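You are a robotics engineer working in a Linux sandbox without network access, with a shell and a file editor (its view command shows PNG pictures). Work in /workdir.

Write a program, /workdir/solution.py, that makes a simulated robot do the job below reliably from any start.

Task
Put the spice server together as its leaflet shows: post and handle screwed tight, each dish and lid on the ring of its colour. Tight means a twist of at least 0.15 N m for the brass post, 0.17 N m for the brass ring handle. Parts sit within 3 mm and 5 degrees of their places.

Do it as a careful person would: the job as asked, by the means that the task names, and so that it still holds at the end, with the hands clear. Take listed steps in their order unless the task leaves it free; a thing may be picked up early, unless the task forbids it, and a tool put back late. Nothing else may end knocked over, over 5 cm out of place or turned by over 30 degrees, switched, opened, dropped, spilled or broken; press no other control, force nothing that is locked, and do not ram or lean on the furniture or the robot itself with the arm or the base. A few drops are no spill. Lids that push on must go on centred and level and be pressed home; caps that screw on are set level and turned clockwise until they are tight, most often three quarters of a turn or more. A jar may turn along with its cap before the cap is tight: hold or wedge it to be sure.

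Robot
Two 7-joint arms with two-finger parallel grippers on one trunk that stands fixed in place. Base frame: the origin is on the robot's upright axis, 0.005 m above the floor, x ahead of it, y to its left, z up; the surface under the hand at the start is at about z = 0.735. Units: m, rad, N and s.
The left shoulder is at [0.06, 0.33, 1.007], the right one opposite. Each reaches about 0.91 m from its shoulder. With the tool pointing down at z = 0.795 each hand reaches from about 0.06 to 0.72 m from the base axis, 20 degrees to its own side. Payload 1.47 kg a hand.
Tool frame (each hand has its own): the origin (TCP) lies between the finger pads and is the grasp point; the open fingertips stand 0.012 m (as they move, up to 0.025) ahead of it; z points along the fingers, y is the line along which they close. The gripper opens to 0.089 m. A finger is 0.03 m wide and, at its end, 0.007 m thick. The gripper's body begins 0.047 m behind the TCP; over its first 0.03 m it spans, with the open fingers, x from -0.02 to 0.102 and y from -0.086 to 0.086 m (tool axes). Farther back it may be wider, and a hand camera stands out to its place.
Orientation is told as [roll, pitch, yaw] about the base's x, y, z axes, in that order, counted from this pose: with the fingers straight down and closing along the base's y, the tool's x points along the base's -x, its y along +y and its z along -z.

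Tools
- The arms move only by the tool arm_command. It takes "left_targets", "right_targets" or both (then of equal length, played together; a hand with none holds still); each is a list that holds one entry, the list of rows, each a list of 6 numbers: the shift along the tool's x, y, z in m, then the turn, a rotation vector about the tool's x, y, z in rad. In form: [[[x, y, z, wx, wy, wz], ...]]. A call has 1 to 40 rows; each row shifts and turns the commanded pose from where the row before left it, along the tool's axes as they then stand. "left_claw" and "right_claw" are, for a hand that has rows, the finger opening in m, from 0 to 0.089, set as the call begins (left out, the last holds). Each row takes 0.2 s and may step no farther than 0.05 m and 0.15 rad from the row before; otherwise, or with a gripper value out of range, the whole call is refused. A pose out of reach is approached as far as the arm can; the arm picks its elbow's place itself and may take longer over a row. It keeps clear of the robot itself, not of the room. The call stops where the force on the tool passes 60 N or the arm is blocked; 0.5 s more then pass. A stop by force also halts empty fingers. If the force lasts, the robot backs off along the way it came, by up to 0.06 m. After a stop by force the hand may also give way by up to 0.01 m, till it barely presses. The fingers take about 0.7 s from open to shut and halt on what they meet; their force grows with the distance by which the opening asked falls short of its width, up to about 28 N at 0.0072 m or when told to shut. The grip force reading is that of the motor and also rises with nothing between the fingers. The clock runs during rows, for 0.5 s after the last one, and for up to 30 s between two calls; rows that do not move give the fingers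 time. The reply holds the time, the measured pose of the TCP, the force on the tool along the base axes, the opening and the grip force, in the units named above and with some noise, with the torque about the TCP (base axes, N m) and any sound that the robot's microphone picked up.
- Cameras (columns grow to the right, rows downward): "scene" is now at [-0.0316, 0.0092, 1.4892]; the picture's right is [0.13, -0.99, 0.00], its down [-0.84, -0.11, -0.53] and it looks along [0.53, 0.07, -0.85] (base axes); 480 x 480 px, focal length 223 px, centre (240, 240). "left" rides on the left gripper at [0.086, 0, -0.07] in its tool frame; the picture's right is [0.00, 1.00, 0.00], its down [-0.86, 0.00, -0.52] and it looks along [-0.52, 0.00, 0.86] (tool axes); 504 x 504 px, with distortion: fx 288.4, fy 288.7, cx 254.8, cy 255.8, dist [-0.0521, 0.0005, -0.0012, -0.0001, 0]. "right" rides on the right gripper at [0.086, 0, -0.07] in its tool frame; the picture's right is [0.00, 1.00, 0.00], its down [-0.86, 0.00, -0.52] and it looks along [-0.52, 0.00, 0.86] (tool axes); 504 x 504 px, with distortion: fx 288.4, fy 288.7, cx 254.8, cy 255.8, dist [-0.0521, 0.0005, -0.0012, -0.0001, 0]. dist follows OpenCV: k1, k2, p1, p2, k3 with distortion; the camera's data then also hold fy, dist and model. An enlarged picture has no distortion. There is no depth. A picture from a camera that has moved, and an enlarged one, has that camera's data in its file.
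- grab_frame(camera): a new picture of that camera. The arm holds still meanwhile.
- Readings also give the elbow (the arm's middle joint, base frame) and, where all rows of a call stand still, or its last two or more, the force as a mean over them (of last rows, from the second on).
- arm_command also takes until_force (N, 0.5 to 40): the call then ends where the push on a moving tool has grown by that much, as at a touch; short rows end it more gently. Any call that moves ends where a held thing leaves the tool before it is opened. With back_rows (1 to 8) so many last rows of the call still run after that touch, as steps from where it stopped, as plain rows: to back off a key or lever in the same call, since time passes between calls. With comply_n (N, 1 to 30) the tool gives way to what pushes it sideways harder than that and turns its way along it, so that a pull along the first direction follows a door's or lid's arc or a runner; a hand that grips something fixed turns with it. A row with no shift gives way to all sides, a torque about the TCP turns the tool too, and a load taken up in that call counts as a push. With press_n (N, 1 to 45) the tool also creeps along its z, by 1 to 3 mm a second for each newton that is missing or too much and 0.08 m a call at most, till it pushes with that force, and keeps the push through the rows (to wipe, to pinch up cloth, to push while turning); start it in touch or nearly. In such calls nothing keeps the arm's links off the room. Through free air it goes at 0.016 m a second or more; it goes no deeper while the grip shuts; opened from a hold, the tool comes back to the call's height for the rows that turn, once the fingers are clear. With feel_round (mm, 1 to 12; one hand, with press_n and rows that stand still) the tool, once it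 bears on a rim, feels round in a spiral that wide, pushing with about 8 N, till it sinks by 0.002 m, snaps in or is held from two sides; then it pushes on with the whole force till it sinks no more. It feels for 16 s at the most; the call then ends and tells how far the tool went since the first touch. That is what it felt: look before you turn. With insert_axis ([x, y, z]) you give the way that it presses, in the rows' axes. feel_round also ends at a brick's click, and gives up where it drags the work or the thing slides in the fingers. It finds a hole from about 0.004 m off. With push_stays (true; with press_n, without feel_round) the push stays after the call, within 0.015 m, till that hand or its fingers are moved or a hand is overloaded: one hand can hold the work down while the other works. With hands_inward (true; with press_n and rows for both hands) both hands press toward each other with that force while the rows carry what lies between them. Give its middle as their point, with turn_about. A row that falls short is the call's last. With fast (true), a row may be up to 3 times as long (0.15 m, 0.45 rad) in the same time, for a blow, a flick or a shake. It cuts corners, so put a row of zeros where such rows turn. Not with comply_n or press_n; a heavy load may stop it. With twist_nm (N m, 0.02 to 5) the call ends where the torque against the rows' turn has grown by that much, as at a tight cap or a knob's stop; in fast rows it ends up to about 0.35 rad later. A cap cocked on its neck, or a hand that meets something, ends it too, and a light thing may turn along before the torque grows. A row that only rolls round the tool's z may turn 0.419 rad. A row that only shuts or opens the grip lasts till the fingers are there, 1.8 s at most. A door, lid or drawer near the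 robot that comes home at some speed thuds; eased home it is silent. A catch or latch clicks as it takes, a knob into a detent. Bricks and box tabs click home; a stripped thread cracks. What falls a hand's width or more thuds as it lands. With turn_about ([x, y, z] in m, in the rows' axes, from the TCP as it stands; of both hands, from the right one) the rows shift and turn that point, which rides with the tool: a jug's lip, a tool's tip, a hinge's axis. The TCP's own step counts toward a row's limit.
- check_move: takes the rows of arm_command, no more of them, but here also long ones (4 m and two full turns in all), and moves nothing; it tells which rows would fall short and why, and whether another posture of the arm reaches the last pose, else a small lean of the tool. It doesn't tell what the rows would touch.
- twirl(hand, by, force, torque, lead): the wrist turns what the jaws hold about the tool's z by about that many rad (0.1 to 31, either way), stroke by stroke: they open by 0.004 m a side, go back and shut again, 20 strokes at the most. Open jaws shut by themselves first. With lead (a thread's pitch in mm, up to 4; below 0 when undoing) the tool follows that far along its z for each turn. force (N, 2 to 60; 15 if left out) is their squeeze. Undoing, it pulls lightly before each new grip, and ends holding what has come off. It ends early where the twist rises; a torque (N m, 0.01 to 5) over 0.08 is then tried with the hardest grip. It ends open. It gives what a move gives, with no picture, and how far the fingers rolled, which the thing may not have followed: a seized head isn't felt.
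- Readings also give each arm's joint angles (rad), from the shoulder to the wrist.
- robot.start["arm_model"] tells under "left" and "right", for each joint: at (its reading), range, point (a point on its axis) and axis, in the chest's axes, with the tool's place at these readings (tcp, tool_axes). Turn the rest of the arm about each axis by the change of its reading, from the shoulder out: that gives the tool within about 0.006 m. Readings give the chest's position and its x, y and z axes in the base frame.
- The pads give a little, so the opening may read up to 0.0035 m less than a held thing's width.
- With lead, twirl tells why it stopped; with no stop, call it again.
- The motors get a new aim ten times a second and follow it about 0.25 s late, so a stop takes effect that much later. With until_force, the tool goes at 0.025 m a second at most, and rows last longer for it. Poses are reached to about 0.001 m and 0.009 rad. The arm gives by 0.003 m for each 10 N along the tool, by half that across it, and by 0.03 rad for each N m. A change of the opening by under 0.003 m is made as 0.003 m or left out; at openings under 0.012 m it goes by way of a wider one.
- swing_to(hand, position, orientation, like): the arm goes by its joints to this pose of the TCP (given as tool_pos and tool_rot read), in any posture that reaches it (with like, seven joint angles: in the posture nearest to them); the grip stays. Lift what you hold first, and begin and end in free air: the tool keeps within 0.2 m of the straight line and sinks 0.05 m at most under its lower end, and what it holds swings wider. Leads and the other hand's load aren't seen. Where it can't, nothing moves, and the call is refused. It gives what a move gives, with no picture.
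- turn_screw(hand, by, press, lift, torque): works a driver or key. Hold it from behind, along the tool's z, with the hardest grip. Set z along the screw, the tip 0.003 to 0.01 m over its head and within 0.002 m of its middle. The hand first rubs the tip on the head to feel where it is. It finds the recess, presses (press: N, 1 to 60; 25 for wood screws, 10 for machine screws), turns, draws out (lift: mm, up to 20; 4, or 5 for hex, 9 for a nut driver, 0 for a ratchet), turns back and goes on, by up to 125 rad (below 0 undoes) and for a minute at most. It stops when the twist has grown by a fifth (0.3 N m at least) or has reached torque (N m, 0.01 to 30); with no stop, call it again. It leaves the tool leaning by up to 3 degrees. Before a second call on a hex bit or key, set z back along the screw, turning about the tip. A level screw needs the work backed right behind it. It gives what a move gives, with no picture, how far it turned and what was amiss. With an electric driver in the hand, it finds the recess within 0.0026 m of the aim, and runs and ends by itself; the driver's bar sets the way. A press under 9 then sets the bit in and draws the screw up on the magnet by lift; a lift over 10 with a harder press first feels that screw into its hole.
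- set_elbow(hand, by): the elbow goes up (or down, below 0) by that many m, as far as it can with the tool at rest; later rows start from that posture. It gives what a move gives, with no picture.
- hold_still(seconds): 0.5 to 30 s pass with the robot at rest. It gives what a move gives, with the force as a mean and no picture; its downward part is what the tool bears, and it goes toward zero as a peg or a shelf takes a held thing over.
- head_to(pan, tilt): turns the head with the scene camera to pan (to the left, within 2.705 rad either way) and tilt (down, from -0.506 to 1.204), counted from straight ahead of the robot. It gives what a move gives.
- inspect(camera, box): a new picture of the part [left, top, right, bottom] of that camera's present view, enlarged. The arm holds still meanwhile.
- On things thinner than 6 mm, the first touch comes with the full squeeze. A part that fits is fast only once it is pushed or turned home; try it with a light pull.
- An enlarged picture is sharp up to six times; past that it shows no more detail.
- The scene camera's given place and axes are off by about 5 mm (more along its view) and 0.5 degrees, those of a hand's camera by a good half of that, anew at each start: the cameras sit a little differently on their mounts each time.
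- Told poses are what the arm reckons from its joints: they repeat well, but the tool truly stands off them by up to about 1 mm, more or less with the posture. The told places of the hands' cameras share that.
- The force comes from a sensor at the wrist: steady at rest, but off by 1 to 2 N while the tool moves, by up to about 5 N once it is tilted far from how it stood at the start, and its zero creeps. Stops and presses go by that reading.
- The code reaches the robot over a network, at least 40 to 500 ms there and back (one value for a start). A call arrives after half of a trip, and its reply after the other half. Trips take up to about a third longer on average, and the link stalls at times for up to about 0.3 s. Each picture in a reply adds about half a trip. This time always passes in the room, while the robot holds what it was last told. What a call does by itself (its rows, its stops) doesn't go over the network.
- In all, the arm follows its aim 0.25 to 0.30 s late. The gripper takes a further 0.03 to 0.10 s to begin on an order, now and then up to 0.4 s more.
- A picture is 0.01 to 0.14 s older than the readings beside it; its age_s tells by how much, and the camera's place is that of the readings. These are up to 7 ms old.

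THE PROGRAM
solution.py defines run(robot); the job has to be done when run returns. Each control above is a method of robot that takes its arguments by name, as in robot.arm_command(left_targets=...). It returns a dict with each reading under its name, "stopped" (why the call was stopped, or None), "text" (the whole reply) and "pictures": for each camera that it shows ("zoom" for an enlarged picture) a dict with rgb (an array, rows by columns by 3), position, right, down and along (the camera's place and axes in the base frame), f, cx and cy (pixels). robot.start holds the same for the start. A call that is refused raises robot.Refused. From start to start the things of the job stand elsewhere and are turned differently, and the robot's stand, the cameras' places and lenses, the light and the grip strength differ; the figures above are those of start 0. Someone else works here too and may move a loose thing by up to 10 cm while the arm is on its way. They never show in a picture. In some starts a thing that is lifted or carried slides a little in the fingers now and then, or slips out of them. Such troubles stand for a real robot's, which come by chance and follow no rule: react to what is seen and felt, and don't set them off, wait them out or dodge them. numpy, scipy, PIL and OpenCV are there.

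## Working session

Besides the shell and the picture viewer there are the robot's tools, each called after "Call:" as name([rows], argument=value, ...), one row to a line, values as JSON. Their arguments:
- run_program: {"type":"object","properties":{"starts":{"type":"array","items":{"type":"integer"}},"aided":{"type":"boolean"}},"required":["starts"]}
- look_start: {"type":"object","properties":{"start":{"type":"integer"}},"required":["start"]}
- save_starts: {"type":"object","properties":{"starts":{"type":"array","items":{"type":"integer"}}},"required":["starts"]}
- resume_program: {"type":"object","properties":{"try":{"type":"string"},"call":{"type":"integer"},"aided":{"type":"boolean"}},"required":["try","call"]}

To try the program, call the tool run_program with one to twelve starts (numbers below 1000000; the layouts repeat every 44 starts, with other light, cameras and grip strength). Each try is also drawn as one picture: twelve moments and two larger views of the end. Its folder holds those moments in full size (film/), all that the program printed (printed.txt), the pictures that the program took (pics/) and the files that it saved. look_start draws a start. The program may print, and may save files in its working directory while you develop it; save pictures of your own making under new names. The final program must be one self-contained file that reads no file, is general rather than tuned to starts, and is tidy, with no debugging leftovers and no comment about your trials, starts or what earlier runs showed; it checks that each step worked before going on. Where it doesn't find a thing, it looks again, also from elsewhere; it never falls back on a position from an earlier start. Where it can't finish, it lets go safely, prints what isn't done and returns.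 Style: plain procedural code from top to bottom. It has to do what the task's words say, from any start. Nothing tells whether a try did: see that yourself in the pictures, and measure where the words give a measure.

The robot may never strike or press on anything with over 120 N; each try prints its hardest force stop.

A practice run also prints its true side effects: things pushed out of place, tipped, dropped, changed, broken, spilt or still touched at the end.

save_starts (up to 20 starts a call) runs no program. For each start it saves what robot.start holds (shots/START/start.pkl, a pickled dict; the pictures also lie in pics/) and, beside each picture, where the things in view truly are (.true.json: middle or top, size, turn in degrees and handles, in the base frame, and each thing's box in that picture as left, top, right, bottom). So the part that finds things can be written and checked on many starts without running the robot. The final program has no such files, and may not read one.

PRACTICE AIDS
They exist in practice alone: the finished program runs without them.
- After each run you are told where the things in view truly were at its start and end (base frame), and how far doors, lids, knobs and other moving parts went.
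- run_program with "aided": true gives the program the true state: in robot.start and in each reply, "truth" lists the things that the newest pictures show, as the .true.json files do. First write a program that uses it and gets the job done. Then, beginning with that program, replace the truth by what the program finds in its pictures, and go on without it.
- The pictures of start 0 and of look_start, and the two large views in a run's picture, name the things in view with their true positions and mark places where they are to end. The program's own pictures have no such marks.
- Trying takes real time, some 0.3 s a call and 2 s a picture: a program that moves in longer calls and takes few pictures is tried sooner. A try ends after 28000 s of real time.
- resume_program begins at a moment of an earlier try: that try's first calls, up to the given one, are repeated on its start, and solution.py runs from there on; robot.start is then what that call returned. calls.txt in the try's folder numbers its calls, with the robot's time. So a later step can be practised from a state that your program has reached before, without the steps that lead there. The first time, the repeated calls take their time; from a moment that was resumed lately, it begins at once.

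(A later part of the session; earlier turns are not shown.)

View /tmp/m.png

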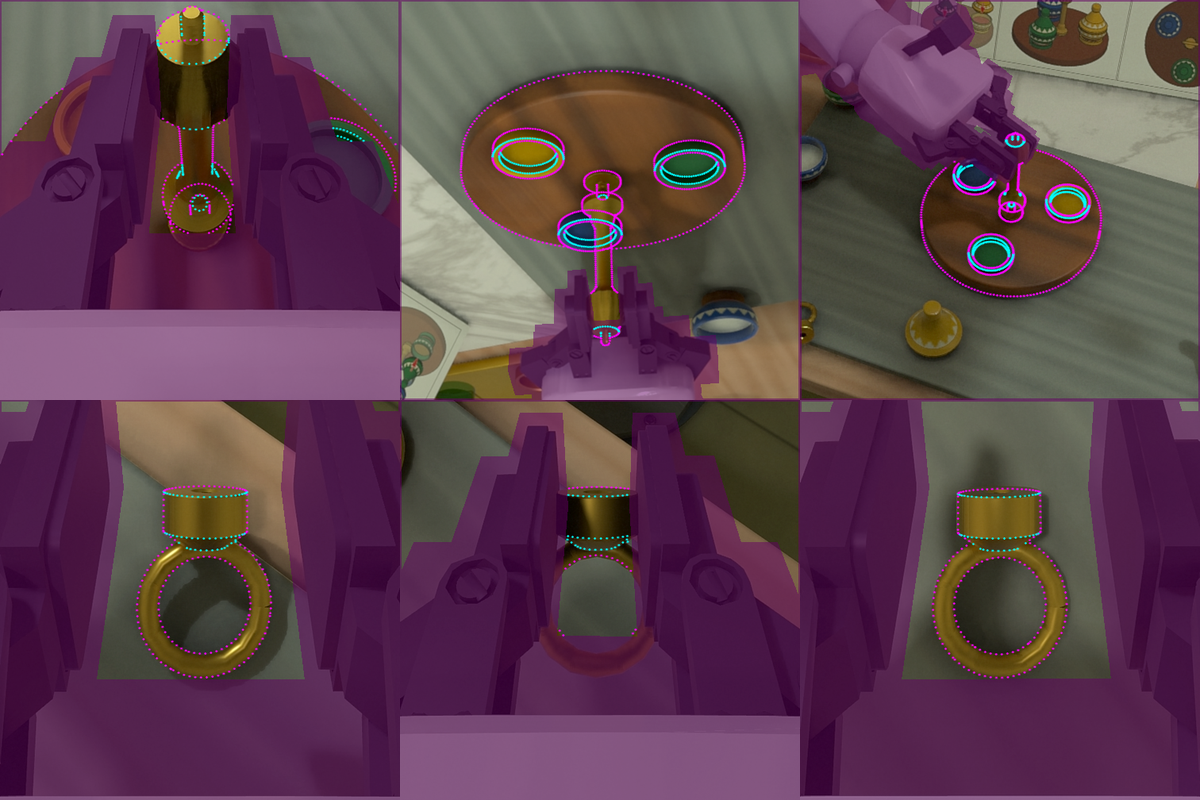

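```bash
cd /workdir && wc -l src/*.py dev/*.py && ls runs | tail -20
```

```text
    82 src/a_head.py
   155 src/b_shapes.py
   197 src/c_fit.py
    60 src/d_hand.py
   127 src/e_arm.py
   191 src/f_move.py
    82 src/g_find.py
   149 src/h_search.py
   121 src/i_look.py
   134 src/j_plan.py
   169 src/k_carry.py
   114 src/l_screw.py
    44 src/m_run.py
    30 dev/base.py
    10 dev/common.py
    34 dev/dry.py
    23 dev/exp.py
    13 dev/hand.py
    49 dev/kin.py
    28 dev/lib.py
    14 dev/logpics.py
    33 dev/meas.py
    26 dev/meas2.py
    23 dev/meas3.py
    64 dev/meas4.py
    52 dev/meas5.py
    12 dev/mont.py
     9 dev/shapes0.py
     8 dev/sub.py
    62 dev/t.py
    20 dev/t1.py
    11 dev/t2.py
    18 dev/t3.py
    25 dev/t4.py
    10 dev/t5.py
     9 dev/t6.py
    11 dev/t7.py
     6 dev/tru.py
    10 dev/v14.py
  2235 total
004_start7
005_start0
007_start53
008_start0
009_start0
010_start0
011_start0
012_start0
013_start0
014_start15
014_start37
014_start42
014_start7
015_start42
015_start7
016_start1
017_start1
018_start1
019_start1
```

```bash
cd /workdir && cat src/a_head.py src/b_shapes.py src/c_fit.py src/d_hand.py
```

```text
"""Puts the spice server together: post, handle, dishes and lids, in the leaflet's order.

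Every part is a turned shape. The program fits those shapes to the edges in the hand cameras'
pictures, plans each grip with a model of the arms, and measures every result before it goes on.
"""
from itertools import islice, product

import cv2
import numpy as np
from scipy import ndimage
from scipy.spatial.transform import Rotation

HANDS = ('left', 'right')
CAMERAS = HANDS + ('scene',)
COLOURS = ('yellow', 'green', 'blue')
ORDER = ('post', 'handle', *(f'{colour} {kind}' for kind in ('dish', 'lid') for colour in COLOURS))
UP = np.array([0.0, 0.0, 1.0])
FINGERS_DOWN = np.diag([-1.0, 1.0, -1.0])
TABLE_MIDDLE = np.array([0.54, 0.08, 0.75])    # where the cameras begin to look
BOARD_THICKNESS = 0.0115

now = {}      # the robot's latest readings
world = {}    # what has been measured of the place: size of the set, heights, board, leaflet
parts = {}    # name -> part, for everything whose place is known
mounted = []  # names of the parts that sit in their places on the stand
tight = []    # names of the parts that are screwed tight
chance = np.random.default_rng(1)    # varies a second attempt


class Trouble(Exception):
    """A step did not work."""


# ---------------------------------------------------------------- geometry

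def unit(v):
    v = np.asarray(v, float)
    return v / np.maximum(np.linalg.norm(v, axis=-1, keepdims=True), 1e-12)


def length(v):
    return np.linalg.norm(v, axis=-1)


def spin(axis, angle):
    """Rotation matrix, or matrices, about a unit axis."""
    k = np.cross(np.eye(3), axis)
    angle = np.asarray(angle, float)[..., None, None]
    return np.eye(3) + np.sin(angle) * k + (1 - np.cos(angle)) * (k @ k)


def turn_of(vector):
    return Rotation.from_rotvec(vector).as_matrix()


def vector_of(turn):
    return Rotation.from_matrix(turn).as_rotvec()


def heading(angle):
    return np.array([np.cos(angle), np.sin(angle), 0.0])


def bearing(v):
    return np.arctan2(v[1], v[0])


def leaning(toward, tilt):
    """Axes whose z leans from upright toward a bearing; their x stays level."""
    return spin(UP, toward + np.pi / 2) @ spin([1, 0, 0], tilt)


def tilt_of(part):
    return np.arccos(np.clip(part['R'][2, 2], -1, 1))


def shortest_turn(a, b):
    """The least rotation that takes direction a to direction b."""
    axis = np.cross(a, b)
    return turn_of(unit(axis) * np.arctan2(length(axis), a @ b))


# ---------------------------------------------------------------- the parts' shapes

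GRID, RIM = 0.25, 6.0    # cell and border of the shapes' distance tables, mm


def lathe(profile, origin=(0, 0, 0), axes=np.eye(3)):
    """A turned body from corners (radius, height, paint of the next face, shows as a line), in mm."""
    corners = np.array([c[:2] for c in profile], float)
    low = corners[:, 1].min() - RIM
    size = np.ceil((corners.max(0) + [RIM, RIM - low]) / GRID).astype(int)
    cells = np.stack(np.meshgrid(*map(np.arange, size), indexing='ij'), -1) * GRID + [0, low]
    faces = np.diff(corners, axis=0)
    table = np.full(size, np.inf)
    inside = np.zeros(size, bool)
    for a, d in zip(corners, faces):
        along = np.clip((cells - a) @ d / (d @ d), 0, 1)
        table = np.minimum(table, length(cells - a - along[..., None] * d))
        if d[1]:
            spanned = (cells[..., 1] >= a[1]) != (cells[..., 1] >= a[1] + d[1])
            inside ^= spanned & (cells[..., 0] < a[0] + (cells[..., 1] - a[1]) * d[0] / d[1])
    return dict(corners=corners, normals=unit(faces[:, ::-1] * [1, -1]), low=low,
                table=np.where(inside, -table, table), origin=np.array(origin, float), axes=axes,
                paints=[c[2] for c in profile], lines=[c[3] for c in profile])


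def painted(paint, *corners):
    """Profile corners of one paint; a third number marks a corner that shows as a line."""
    return [(c[0], c[1], paint, len(c) > 2) for c in corners]


RING_PLACES = {colour: 64 * heading(-2 * np.pi / 3 * k) for k, colour in enumerate(COLOURS)}
RING = ((0, 20), (23.9, 20, 1), (23.9, 27.9, 1), (21, 28), (19.5, 26.5, 1), (19.4, 20.3, 1), (0, 20.3))
BOW = [(16.1 + 3 * np.cos(a), 3 * np.sin(a)) for a in np.linspace(0, 2 * np.pi, 13)]
SHAPES = {    # in mm, for a set whose stand is 200 mm across
    'stand': [lathe(painted('cedar', (0, 0), (97, 0), (100, 3.5), (100, 17.5), (98.3, 19.8), (0, 19.8))),
              lathe(painted('brass', (0, 20), (12.9, 20, 1), (12.9, 22.2), (12.1, 23), (4, 23), (4, 32.5),
                            (3, 34, 1), (0, 34)))]
    + [lathe(painted(colour, *RING), RING_PLACES[colour]) for colour in COLOURS],
    'post': [lathe(painted('brass', (0, 0), (14, 0, 1), (14, 4), (9, 9), (7.5, 15.8), (5.4, 20.4), (5.4, 66.2),
                           (7.4, 70), (13.1, 76.3), (13.1, 89.6), (9, 95.8), (8.9, 99, 1), (2.8, 99), (2.8, 105.8),
                           (2.1, 107.2), (0, 107.2)))],
    'handle': [lathe(painted('brass', (0, 0), (12, 0, 1), (12, 10.9, 1), (6, 15.2), (0, 15.2))),
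               lathe(painted('brass', *BOW), (0, 0, 31.2), spin([1, 0, 0], np.pi / 2))],
    'dish': [lathe(painted('clay', (0, 0), (18, 0), (19, 0.9, 1)) + painted('glaze', (19, 9.6, 1), (25.3, 14.2))
                   + painted('band', (29.1, 23.2, 1)) + painted('glaze', (28.9, 30.8), (28, 32), (26.3, 32), (25.5, 31, 1))
                   + painted('spice', (25.5, 21.2, 1), (0, 21.2)))],
    'lid': [lathe(painted('glaze', (0, 0), (24.3, 0), (25, 4.6), (27.9, 4.6), (29.1, 8.7, 1))
                  + painted('band', (24.1, 14.8, 1))
                  + painted('glaze', (17.1, 24.6), (6.1, 40.7), (8.8, 43.7), (8.8, 52.6), (8, 53.6), (0, 53.6)))]}
HEIGHTS = {'stand': 34, 'post': 107, 'handle': 50, 'dish': 32, 'lid': 54}
# height over the stand's foot at which a part ends up, and at which it first meets its seat
SEATS = {'post': (23, 34), 'handle': (122, 130.2), 'dish': (20.3, 28), 'lid': (47.7, 52.3)}
THREADS = {'post': (1.25, 0.22), 'handle': (1.0, 0.25)}    # pitch in mm, and the twist to reach in N m


def shape_distance(kind, points):
    """Distance in mm from points in a part's own frame to its surface; below 0 inside."""
    least = np.inf
    for body in SHAPES[kind]:
        local = (points - body['origin']) @ body['axes']
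        r, z = np.hypot(local[..., 0], local[..., 1]) / GRID, (local[..., 2] - body['low']) / GRID
        i = np.minimum(r + 0.5, body['table'].shape[0] - 1).astype(int)
        j = np.clip(z + 0.5, 0, body['table'].shape[1] - 1).astype(int)
        beyond = np.maximum(np.hypot(r - i, z - j) - 1, 0)
        least = np.minimum(least, body['table'][i, j] + 0.9 * GRID * beyond)
    return least


def to_world(part, points):
    return part['p'] + world['mm'] * np.asarray(points, float) @ part['R'].T


def to_part(part, points):
    return (points - part['p']) @ part['R'] / world['mm']


def distance_to(part, points):
    return shape_distance(part['kind'], to_part(part, points)) * world['mm']


def rays_hit(kind, points, directions):
    """Which rays, given in a part's own frame, run into it."""
    hit = np.zeros(len(points), bool)
    live = np.arange(len(points))
    gone = np.full(len(points), 0.5)
    for _ in range(40):
        gap = shape_distance(kind, points[live] + gone[:, None] * directions[live])
        hit[live[gap < 0]] = True
        gone = gone + np.maximum(gap, 0.9)
        more = (gap >= 0) & (gone < 220)
        live, gone = live[more], gone[more]
        if not len(live):
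            break
    return hit


def shape_surface(kind):
    """Patches of a part's surface: their middles, their normals scaled by area, and their paints."""
    patches = []
    radial = np.array([heading(a) for a in np.arange(23) * 2 * np.pi / 23])
    for body in SHAPES[kind]:
        for a, b, n, paint in zip(body['corners'], body['corners'][1:], body['normals'], body['paints']):
            count = int(length(b - a) / 5) + 1
            for r, z in a + np.outer(np.arange(count) + 0.5, b - a) / count:
                patches.append((body['origin'] + (r * radial + z * UP) @ body['axes'].T,
                                (n[0] * radial + n[1] * UP) @ body['axes'].T * r * length(b - a) / count,
                                [paint] * len(radial)))
    return map(np.concatenate, zip(*patches))


def body_edges(body, eye, spacing):
    """Where a turned body shows edges: rows of radius, height, angle, normal, outline?, limb?, face."""
    corners, normals = body['corners'], body['normals']
    reach, toward = np.hypot(eye[0], eye[1]) + 1e-9, bearing(eye)
    found = []
    for i, (a, b, n) in enumerate(zip(corners, corners[1:], normals)):
        count = int(length(b - a) / spacing + 0.7)
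        if count and abs(n[0]) > 0.01:
            r, z = (a + np.outer(np.arange(count) + 0.5, b - a) / count).T
            cos = (n[0] * r + n[1] * (z - eye[2])) / (n[0] * reach)
            r, z, angle = r[abs(cos) < 1], z[abs(cos) < 1], np.arccos(cos[abs(cos) < 1])
            found += [np.broadcast_arrays(r, z, toward + s * angle, *n, 1, 1, i) for s in (1, -1)]
        if a[0] > 0:
            angle = np.linspace(0, 2 * np.pi, max(10, int(2 * np.pi * min(a[0], 45) / spacing)), endpoint=False)
            facing = [m[0] * (reach * np.cos(angle - toward) - a[0]) + m[1] * (eye[2] - a[1]) > 0
                      for m in (normals[i - 1], n)]
            outline = facing[0] != facing[1]
            keep = outline | (facing[0] & bool(body['lines'][i]))
            face = np.where(facing[1], i, (i - 1) % len(normals))
            found.append(np.broadcast_arrays(*a, angle[keep], *unit(normals[i - 1] + n), outline[keep], 0, face[keep]))
    return np.concatenate(found, axis=1)


def shape_edges(kind, eye, spacing=2.0):
    """The edges of a part as seen from an eye, all in the part's own frame."""
    pieces = []
    for k, body in enumerate(SHAPES[kind]):
        r, z, angle, out, up, outline, limb, face = body_edges(body, (eye - body['origin']) @ body['axes'], spacing)
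        radial = np.stack([np.cos(angle), np.sin(angle), 0 * angle], 1) @ body['axes'].T
        axis = body['axes'][:, 2]
        normal = out[:, None] * radial + up[:, None] * axis
        around = np.cross(axis, radial)
        pieces.append((body['origin'] + r[:, None] * radial + z[:, None] * axis, normal,
                       np.where(limb[:, None] > 0, np.cross(normal, around), around), outline > 0,
                       np.array(body['paints'])[face.astype(int)]))
    point, normal, tangent, outline, paint = map(np.concatenate, zip(*pieces))
    sight = unit(eye - point)
    across = unit(np.cross(tangent, sight))
    across *= np.where(np.sum(across * normal, 1) < 0, -1, 1)[:, None]
    seen = ~rays_hit(kind, point + 0.3 * normal, sight)
    if kind != 'stand':
        outline &= ~rays_hit(kind, point + 1.0 * across + 20 * sight, -sight)
    return dict(point=point[seen], across=across[seen], outer=outline[seen], paint=paint[seen])


# ---------------------------------------------------------------- fitting shapes to pictures

# paint: hue and its tolerance in degrees, least saturation
PAINTS = {'yellow': (40, 15, 0.5), 'green': (126, 48, 0.24), 'blue': (222, 32, 0.23), 'brass': (38, 15, 0.46),
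          'clay': (18, 16, 0.35), 'cedar': (18, 15, 0.35), 'paprika': (3, 16, 0.5), 'cumin': (38, 18, 0.35)}
SPICES = {'yellow': 'paprika', 'green': 'cumin', 'blue': 'white'}

mounts = {camera: np.zeros(6) for camera in CAMERAS}    # shift and turn of each camera on its mount


def make_view(picture, camera, solids):
    """A picture with its camera's place, its colours, and how far each pixel sees before these solids."""
    rgb = picture['rgb'].astype(np.float32) / 255
    axes = np.array([picture['right'], picture['down'], picture['along']]).T
    view = dict(camera=camera, told=np.array(picture['position'], float), axes=turn_of(vector_of(axes)),
                f=picture['f'], centre=np.array([picture['cx'], picture['cy']]) - 0.5,
                lab=cv2.cvtColor(rgb, cv2.COLOR_RGB2LAB),
                hsv=cv2.cvtColor(cv2.GaussianBlur(rgb, (0, 0), 0.7), cv2.COLOR_RGB2HSV),
                range=np.zeros(rgb.shape[:2], np.float32))
    view['range'][2:-2, 2:-2] = 10
    for corners in solids:
        pixels, depth = project(view, corners)
        if depth.min() > 0.01:
            cover = np.full_like(view['range'], 10)
            cv2.fillConvexPoly(cover, cv2.convexHull(np.round(pixels).astype(np.int32)), depth.min())
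            view['range'] = np.minimum(view['range'], cover)
    return view


def camera_of(view):
    mount = mounts[view['camera']]
    return view['told'] + view['axes'] @ mount[:3], view['axes'] @ turn_of(mount[3:])


def project(view, points):
    place, axes = camera_of(view)
    local = (points - place) @ axes
    depth = np.maximum(local[..., 2], 0.005)
    return local[..., :2] / depth[..., None] * view['f'] + view['centre'], depth


def on_level(view, pixels, height):
    """Where the sight lines through these pixels meet a level plane."""
    place, axes = camera_of(view)
    flat = (np.asarray(pixels, float) - view['centre']) / view['f']
    ray = flat @ axes[:, :2].T + axes[:, 2]
    return place + ray * ((height - place[2]) / np.minimum(ray[..., 2:], -0.02))


def pixels_at(image, pixels):
    at = np.clip(pixels + 0.5, 0, np.array(image.shape[1::-1]) - 1).astype(int)
    return image[at[..., 1], at[..., 0]]


def paint_match(hsv, paint):
    """How well colours match a paint, from 0 to 1."""
    if paint == 'white':
        return np.clip((0.4 - hsv[..., 1]) / 0.1, 0, 1)
    hue, tolerance, least = PAINTS[paint]
    off = abs((hsv[..., 0] - hue + 180) % 360 - 180) / tolerance
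    return (np.clip(2.5 - 2 * off, 0, 1) * np.clip(0.5 + (hsv[..., 1] - least) / 0.16, 0, 1)
            * np.clip(hsv[..., 2] * 20 - 0.6, 0, 1))


def paints_match(view, part, pixels, paints):
    """How well each row of pixels shows the paint that the part has there."""
    hsv, colour = pixels_at(view['hsv'], pixels), part.get('colour')
    match = np.zeros(pixels.shape[:-1])
    for paint in np.unique(paints):
        own = {'glaze': [colour], 'band': [colour, 'white'], 'spice': [SPICES.get(colour)]}.get(paint, [paint])
        match[paints == paint] = np.max([share * paint_match(hsv[paints == paint], one)
                                         for share, one in zip((1, 0.5), own)], 0)
    return match


def edges_in_view(part, view, spacing, others=(), slip=0.0):
    """A part's edge points with their pixels and the pixel direction across them."""
    place, axes = camera_of(view)
    edges = shape_edges(part['kind'], to_part(part, place), spacing)
    point = to_world(part, edges['point'])
    pixel, depth = project(view, point + slip)
    normal = unit(project(view, point + slip + 1e-4 * edges['across'] @ part['R'].T)[0] - pixel)
    slant = np.sum(normal * (pixel - view['centre']), 1) / view['f']
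    edges.update(at=point, pixel=pixel, normal=normal, density=view['f'] / depth,
                 gradient=normal @ axes[:, :2].T - slant[:, None] * axes[:, 2])
    seen = in_sight(view, point, others)
    return {key: value[seen] for key, value in edges.items()}, max(1, edges['outer'].sum())


def in_sight(view, points, others):
    """Which points are in the picture, and hidden neither by the robot nor by one of these parts."""
    pixels, depth = project(view, points)
    seen = pixels_at(view['range'], pixels) > depth
    sight = unit(camera_of(view)[0] - points)
    for other in others:
        seen &= ~rays_hit(other['kind'], to_part(other, points + 0.001 * sight), sight @ other['R'])
    return seen


def coat(part, views, others):
    """The share of a part's visible surface that shows its paints."""
    point, area, paint = shape_surface(part['kind'])
    point, area = to_world(part, point), area @ part['R'].T
    matching, total = 0.0, 1e-9
    for view in views:
        shown = np.maximum(0, np.sum(area * unit(camera_of(view)[0] - point), 1)) * in_sight(view, point, [part, *others])
        matching += shown @ paints_match(view, part, project(view, point)[0], paint)
        total += shown.sum()
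    return matching / total


def find_edges(view, part, edges, reach):
    """Searches across each model edge for the picture's edge: its offset in m and a weight."""
    density = np.median(edges['density'])
    step = max(reach * density / 10, 0.3)
    gap = max(1, round(1.0 / step))
    inset = max(2, round(max(1.3, 0.0007 * density) / step))
    steps = np.arange(-10 - max(gap, inset), 11 + max(gap, inset))
    line = edges['pixel'][:, None] + edges['normal'][:, None] * (steps * step)[:, None]
    smooth = cv2.GaussianBlur(view['lab'], (0, 0), max(0.6, 0.5 * step))
    colour = cv2.remap(smooth, line.astype(np.float32), None, cv2.INTER_LINEAR, borderMode=cv2.BORDER_REPLICATE)
    at = np.flatnonzero(abs(steps) <= 10)
    strength = length((colour[:, at + gap] - colour[:, at - gap]) * [0.6, 1, 1])
    match = paints_match(view, part, line, edges['paint'])
    belongs = np.where(edges['outer'][:, None], (0.15 + match[:, at - inset]) * (1 - 0.6 * match[:, at + inset]), 0.5)
    before, here, after = strength[:, :-2], strength[:, 1:-1], strength[:, 2:]
    weight = (here >= before) * (here >= after) * here ** 2 / (here ** 2 + 12) * belongs[:, 1:-1]
    weight *= pixels_at(view['range'], line[:, at[1:-1]]) > view['f'] / edges['density'][:, None]
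    best = np.arange(len(line)), np.argmax(weight * here ** 0.3 * np.exp(-(np.arange(-9, 10) / 11) ** 2), 1)
    fine = (after[best] - before[best]) / np.maximum(2 * (2 * here[best] - before[best] - after[best]), 1e-6)
    return (best[1] - 9 + np.clip(fine, -0.5, 0.5)) * step / edges['density'], weight[best]


def fit(part, views, reach=0.006, others=(), level=False, calibrate=False):
    """Moves a part until its edges lie on those in the views. Its 'score' is the share of them that do.

    The set's size and the cameras' mounts can be fitted along with it.
    """
    part = dict(part)
    slips = np.zeros((len(views), 3))    # each view's own error, which grows with its distance
    slack = [view.get('slack', 0.0004 + 0.003 * length(view['told'] - part['p']) ** 2) for view in views for _ in range(3)]
    spacing = 3.0 if part['kind'] == 'stand' else 1.6
    for _ in range(30):
        pivot = middle_of(part)
        rows, offsets, weights, shares = [], [], [], np.zeros((len(views), 2))
        for k, view in enumerate(views):
            edges, total = edges_in_view(part, view, spacing, others, slips[k])
            if edges['outer'].sum() < 0.2 * total:
                continue
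            offset, weight = find_edges(view, part, edges, reach)
            blur = 0.0002 + 0.4 / edges['density']
            good = (abs(offset) < 1.6 * blur) * np.minimum(1, weight / 0.25)
            shares[k] = good[edges['outer']].sum() / total, edges['outer'].sum() / total
            place, axes = camera_of(view)
            gradient, arm = edges['gradient'], edges['at'] - pivot
            row = np.zeros((len(offset), 25 + slips.size))
            row[:, :7] = np.column_stack([gradient, np.cross(arm, gradient), np.sum(arm * gradient, 1)])
            i = 7 + 6 * CAMERAS.index(view['camera'])
            row[:, i:i + 6] = -np.hstack([gradient @ axes, np.cross(edges['at'] - place, gradient) @ axes])
            row[:, 25 + 3 * k:28 + 3 * k] = gradient
            rows.append(row)
            offsets.append(offset)
            weights.append(weight * (edges['outer'] | (reach < 0.0025)) / (2.5 * blur) ** 2)
        if not rows:
            return dict(part, score=0.0, coat=0.0, seen=0.0)
        rows, offsets, weights = map(np.concatenate, (rows, offsets, weights))
        tilt = 1e-7 if level else 0.1
        mount = [0.003, 0.003, 0.005] + [0.006] * 3 if calibrate else [1e-8] * 6
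        stiffness = np.array([0.01] * 3 + [tilt, tilt, 0.1, 0.03 if calibrate else 1e-8] + mount * 3 + slack) ** -2.0
        present = np.concatenate([np.zeros(7), *(calibrate * mounts[camera] for camera in CAMERAS), slips.ravel()])
        change = np.zeros(len(present))
        for width in (0.8, 0.5, 0.35, 0.3):
            trust = weights / (1 + ((offsets - rows @ change) / (width * max(reach, 0.0013))) ** 2) ** 2
            change = np.linalg.solve((rows.T * trust) @ rows + np.diag(stiffness),
                                     (rows.T * trust) @ offsets - stiffness * present)
        turn = turn_of(change[3:6])
        if len(SHAPES[part['kind']]) == 1:
            turn = shortest_turn(part['R'][:, 2], turn @ part['R'][:, 2])
        part['p'] = pivot + change[:3] + turn @ (part['p'] - pivot) * (1 + change[6])
        part['R'] = turn @ part['R']
        slips += change[25:].reshape(-1, 3)
        if calibrate:
            world['mm'] *= 1 + change[6]
            for camera, shift in zip(CAMERAS, change[7:25].reshape(3, 6)):
                mounts[camera] += shift
        settled = abs(rows @ change).max() < 0.15 * reach
        if settled and reach <= 0.001:
            break
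        reach = max(0.001, reach * (0.6 if settled else 0.9))
    good, seen = np.sum(shares, 0)
    return dict(part, score=good / seen, coat=coat(part, views, others), seen=seen, slips=slips, shares=shares[:, 0])


def middle_of(part):
    return to_world(part, [0, 0, HEIGHTS[part['kind']] / 2])


# ---------------------------------------------------------------- the hand's shape

CAMERA_PLACE = np.array([0.086, 0.0, -0.07])
CAMERA_AXES = np.array([[0, 1, 0], [-0.8562, 0, -0.5167], [-0.5167, 0, 0.8562]]).T
WIDEST = 0.089
PALM = (-0.026, -0.05, -0.06), (0.028, 0.05, -0.042)


def fingertip(width):
    """How far the fingertips stand ahead of the TCP at an opening."""
    return np.sqrt(0.042 ** 2 - (width / 2 - 0.014) ** 2) - 0.017


def finger_boxes(width):
    """Boxes, in the tool frame, round the pads, their backs, the links behind them and the palm."""
    tip, y = fingertip(width), width / 2
    one = [((-0.015, y, tip - 0.040), (0.015, y + 0.007, tip)),
           ((-0.008, y + 0.007, tip - 0.040), (0.008, y + 0.016, tip - 0.009)),
           ((-0.013, y + 0.003, tip - 0.070), (0.013, y + 0.021, tip - 0.040)),
           ((-0.009, y + 0.021, tip - 0.080), (0.009, y + 0.036, tip - 0.052)),
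           ((-0.007, y + 0.036, tip - 0.090), (0.007, 0.058 + 0.68 * y, tip - 0.066))]
    return one + [((a[0], -b[1], a[2]), (b[0], -a[1], b[2])) for a, b in one] + [PALM]


def lattice(xs, ys, zs, radius):
    return np.stack(np.meshgrid(xs, ys, zs, [radius]), -1).reshape(-1, 4)


def hand_balls(width):
    """Balls (x, y, z, radius) in the tool frame that fill the hand at an opening."""
    tip, y = 1000 * fingertip(width), 500 * width
    finger = np.vstack([lattice(np.linspace(-15, 15, 5), [y, y + 7], tip - np.array([0, 7, 15, 26, 38]), 0),
                        lattice([-4, 4], [y + 11], tip - np.array([13, 23, 33]), 5),
                        lattice([-6, 6], [y + 13], [tip - 45], 9), lattice([-6, 6], [0.6 * y + 17], [tip - 59], 9),
                        lattice([0], [y + 27], [tip - 61], 11), lattice([0], [49 + 0.68 * y], [-33 - 0.8 * y], 10)])
    body = np.vstack([lattice([-13, 13], np.linspace(-40, 40, 6), [-60], 14),
                      lattice([-14, 14], np.linspace(-35, 35, 4), [-82, -104, -126], 20),
                      lattice([0], [-12, 12], [-148, -172], 40), lattice([0], [0], [-205, -240], 42),
                      lattice([-44], [-10, 10], [-93, -112], 17),
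                      [(95, 0, -85, 22), (72, 0, -103, 10), (55, 0, -114, 10)]])
    return np.vstack([finger, finger * [1, -1, 1, 1], body]) / 1000


def part_balls(kind):
    """Balls, in a part's own frame and in m, that trace its outside."""
    balls = []
    for body in SHAPES[kind]:
        for r, z in body['corners'][1:-1]:
            balls += [body['origin'] + body['axes'] @ (r * heading(a) + z * UP) for a in np.arange(8) * np.pi / 4]
    if kind == 'post':
        balls += [z * UP for z in range(28, 66, 8)]
    return np.column_stack([np.array(balls) * world['mm'], np.zeros(len(balls))])


def carried(balls, p, R):
    """Balls given in a frame, put at one or many poses of that frame."""
    centres = p[..., None, :] + balls[:, :3] @ np.swapaxes(R, -1, -2)
    return np.concatenate([centres, np.broadcast_to(balls[:, 3:], centres.shape[:-1] + (1,))], -1)
```

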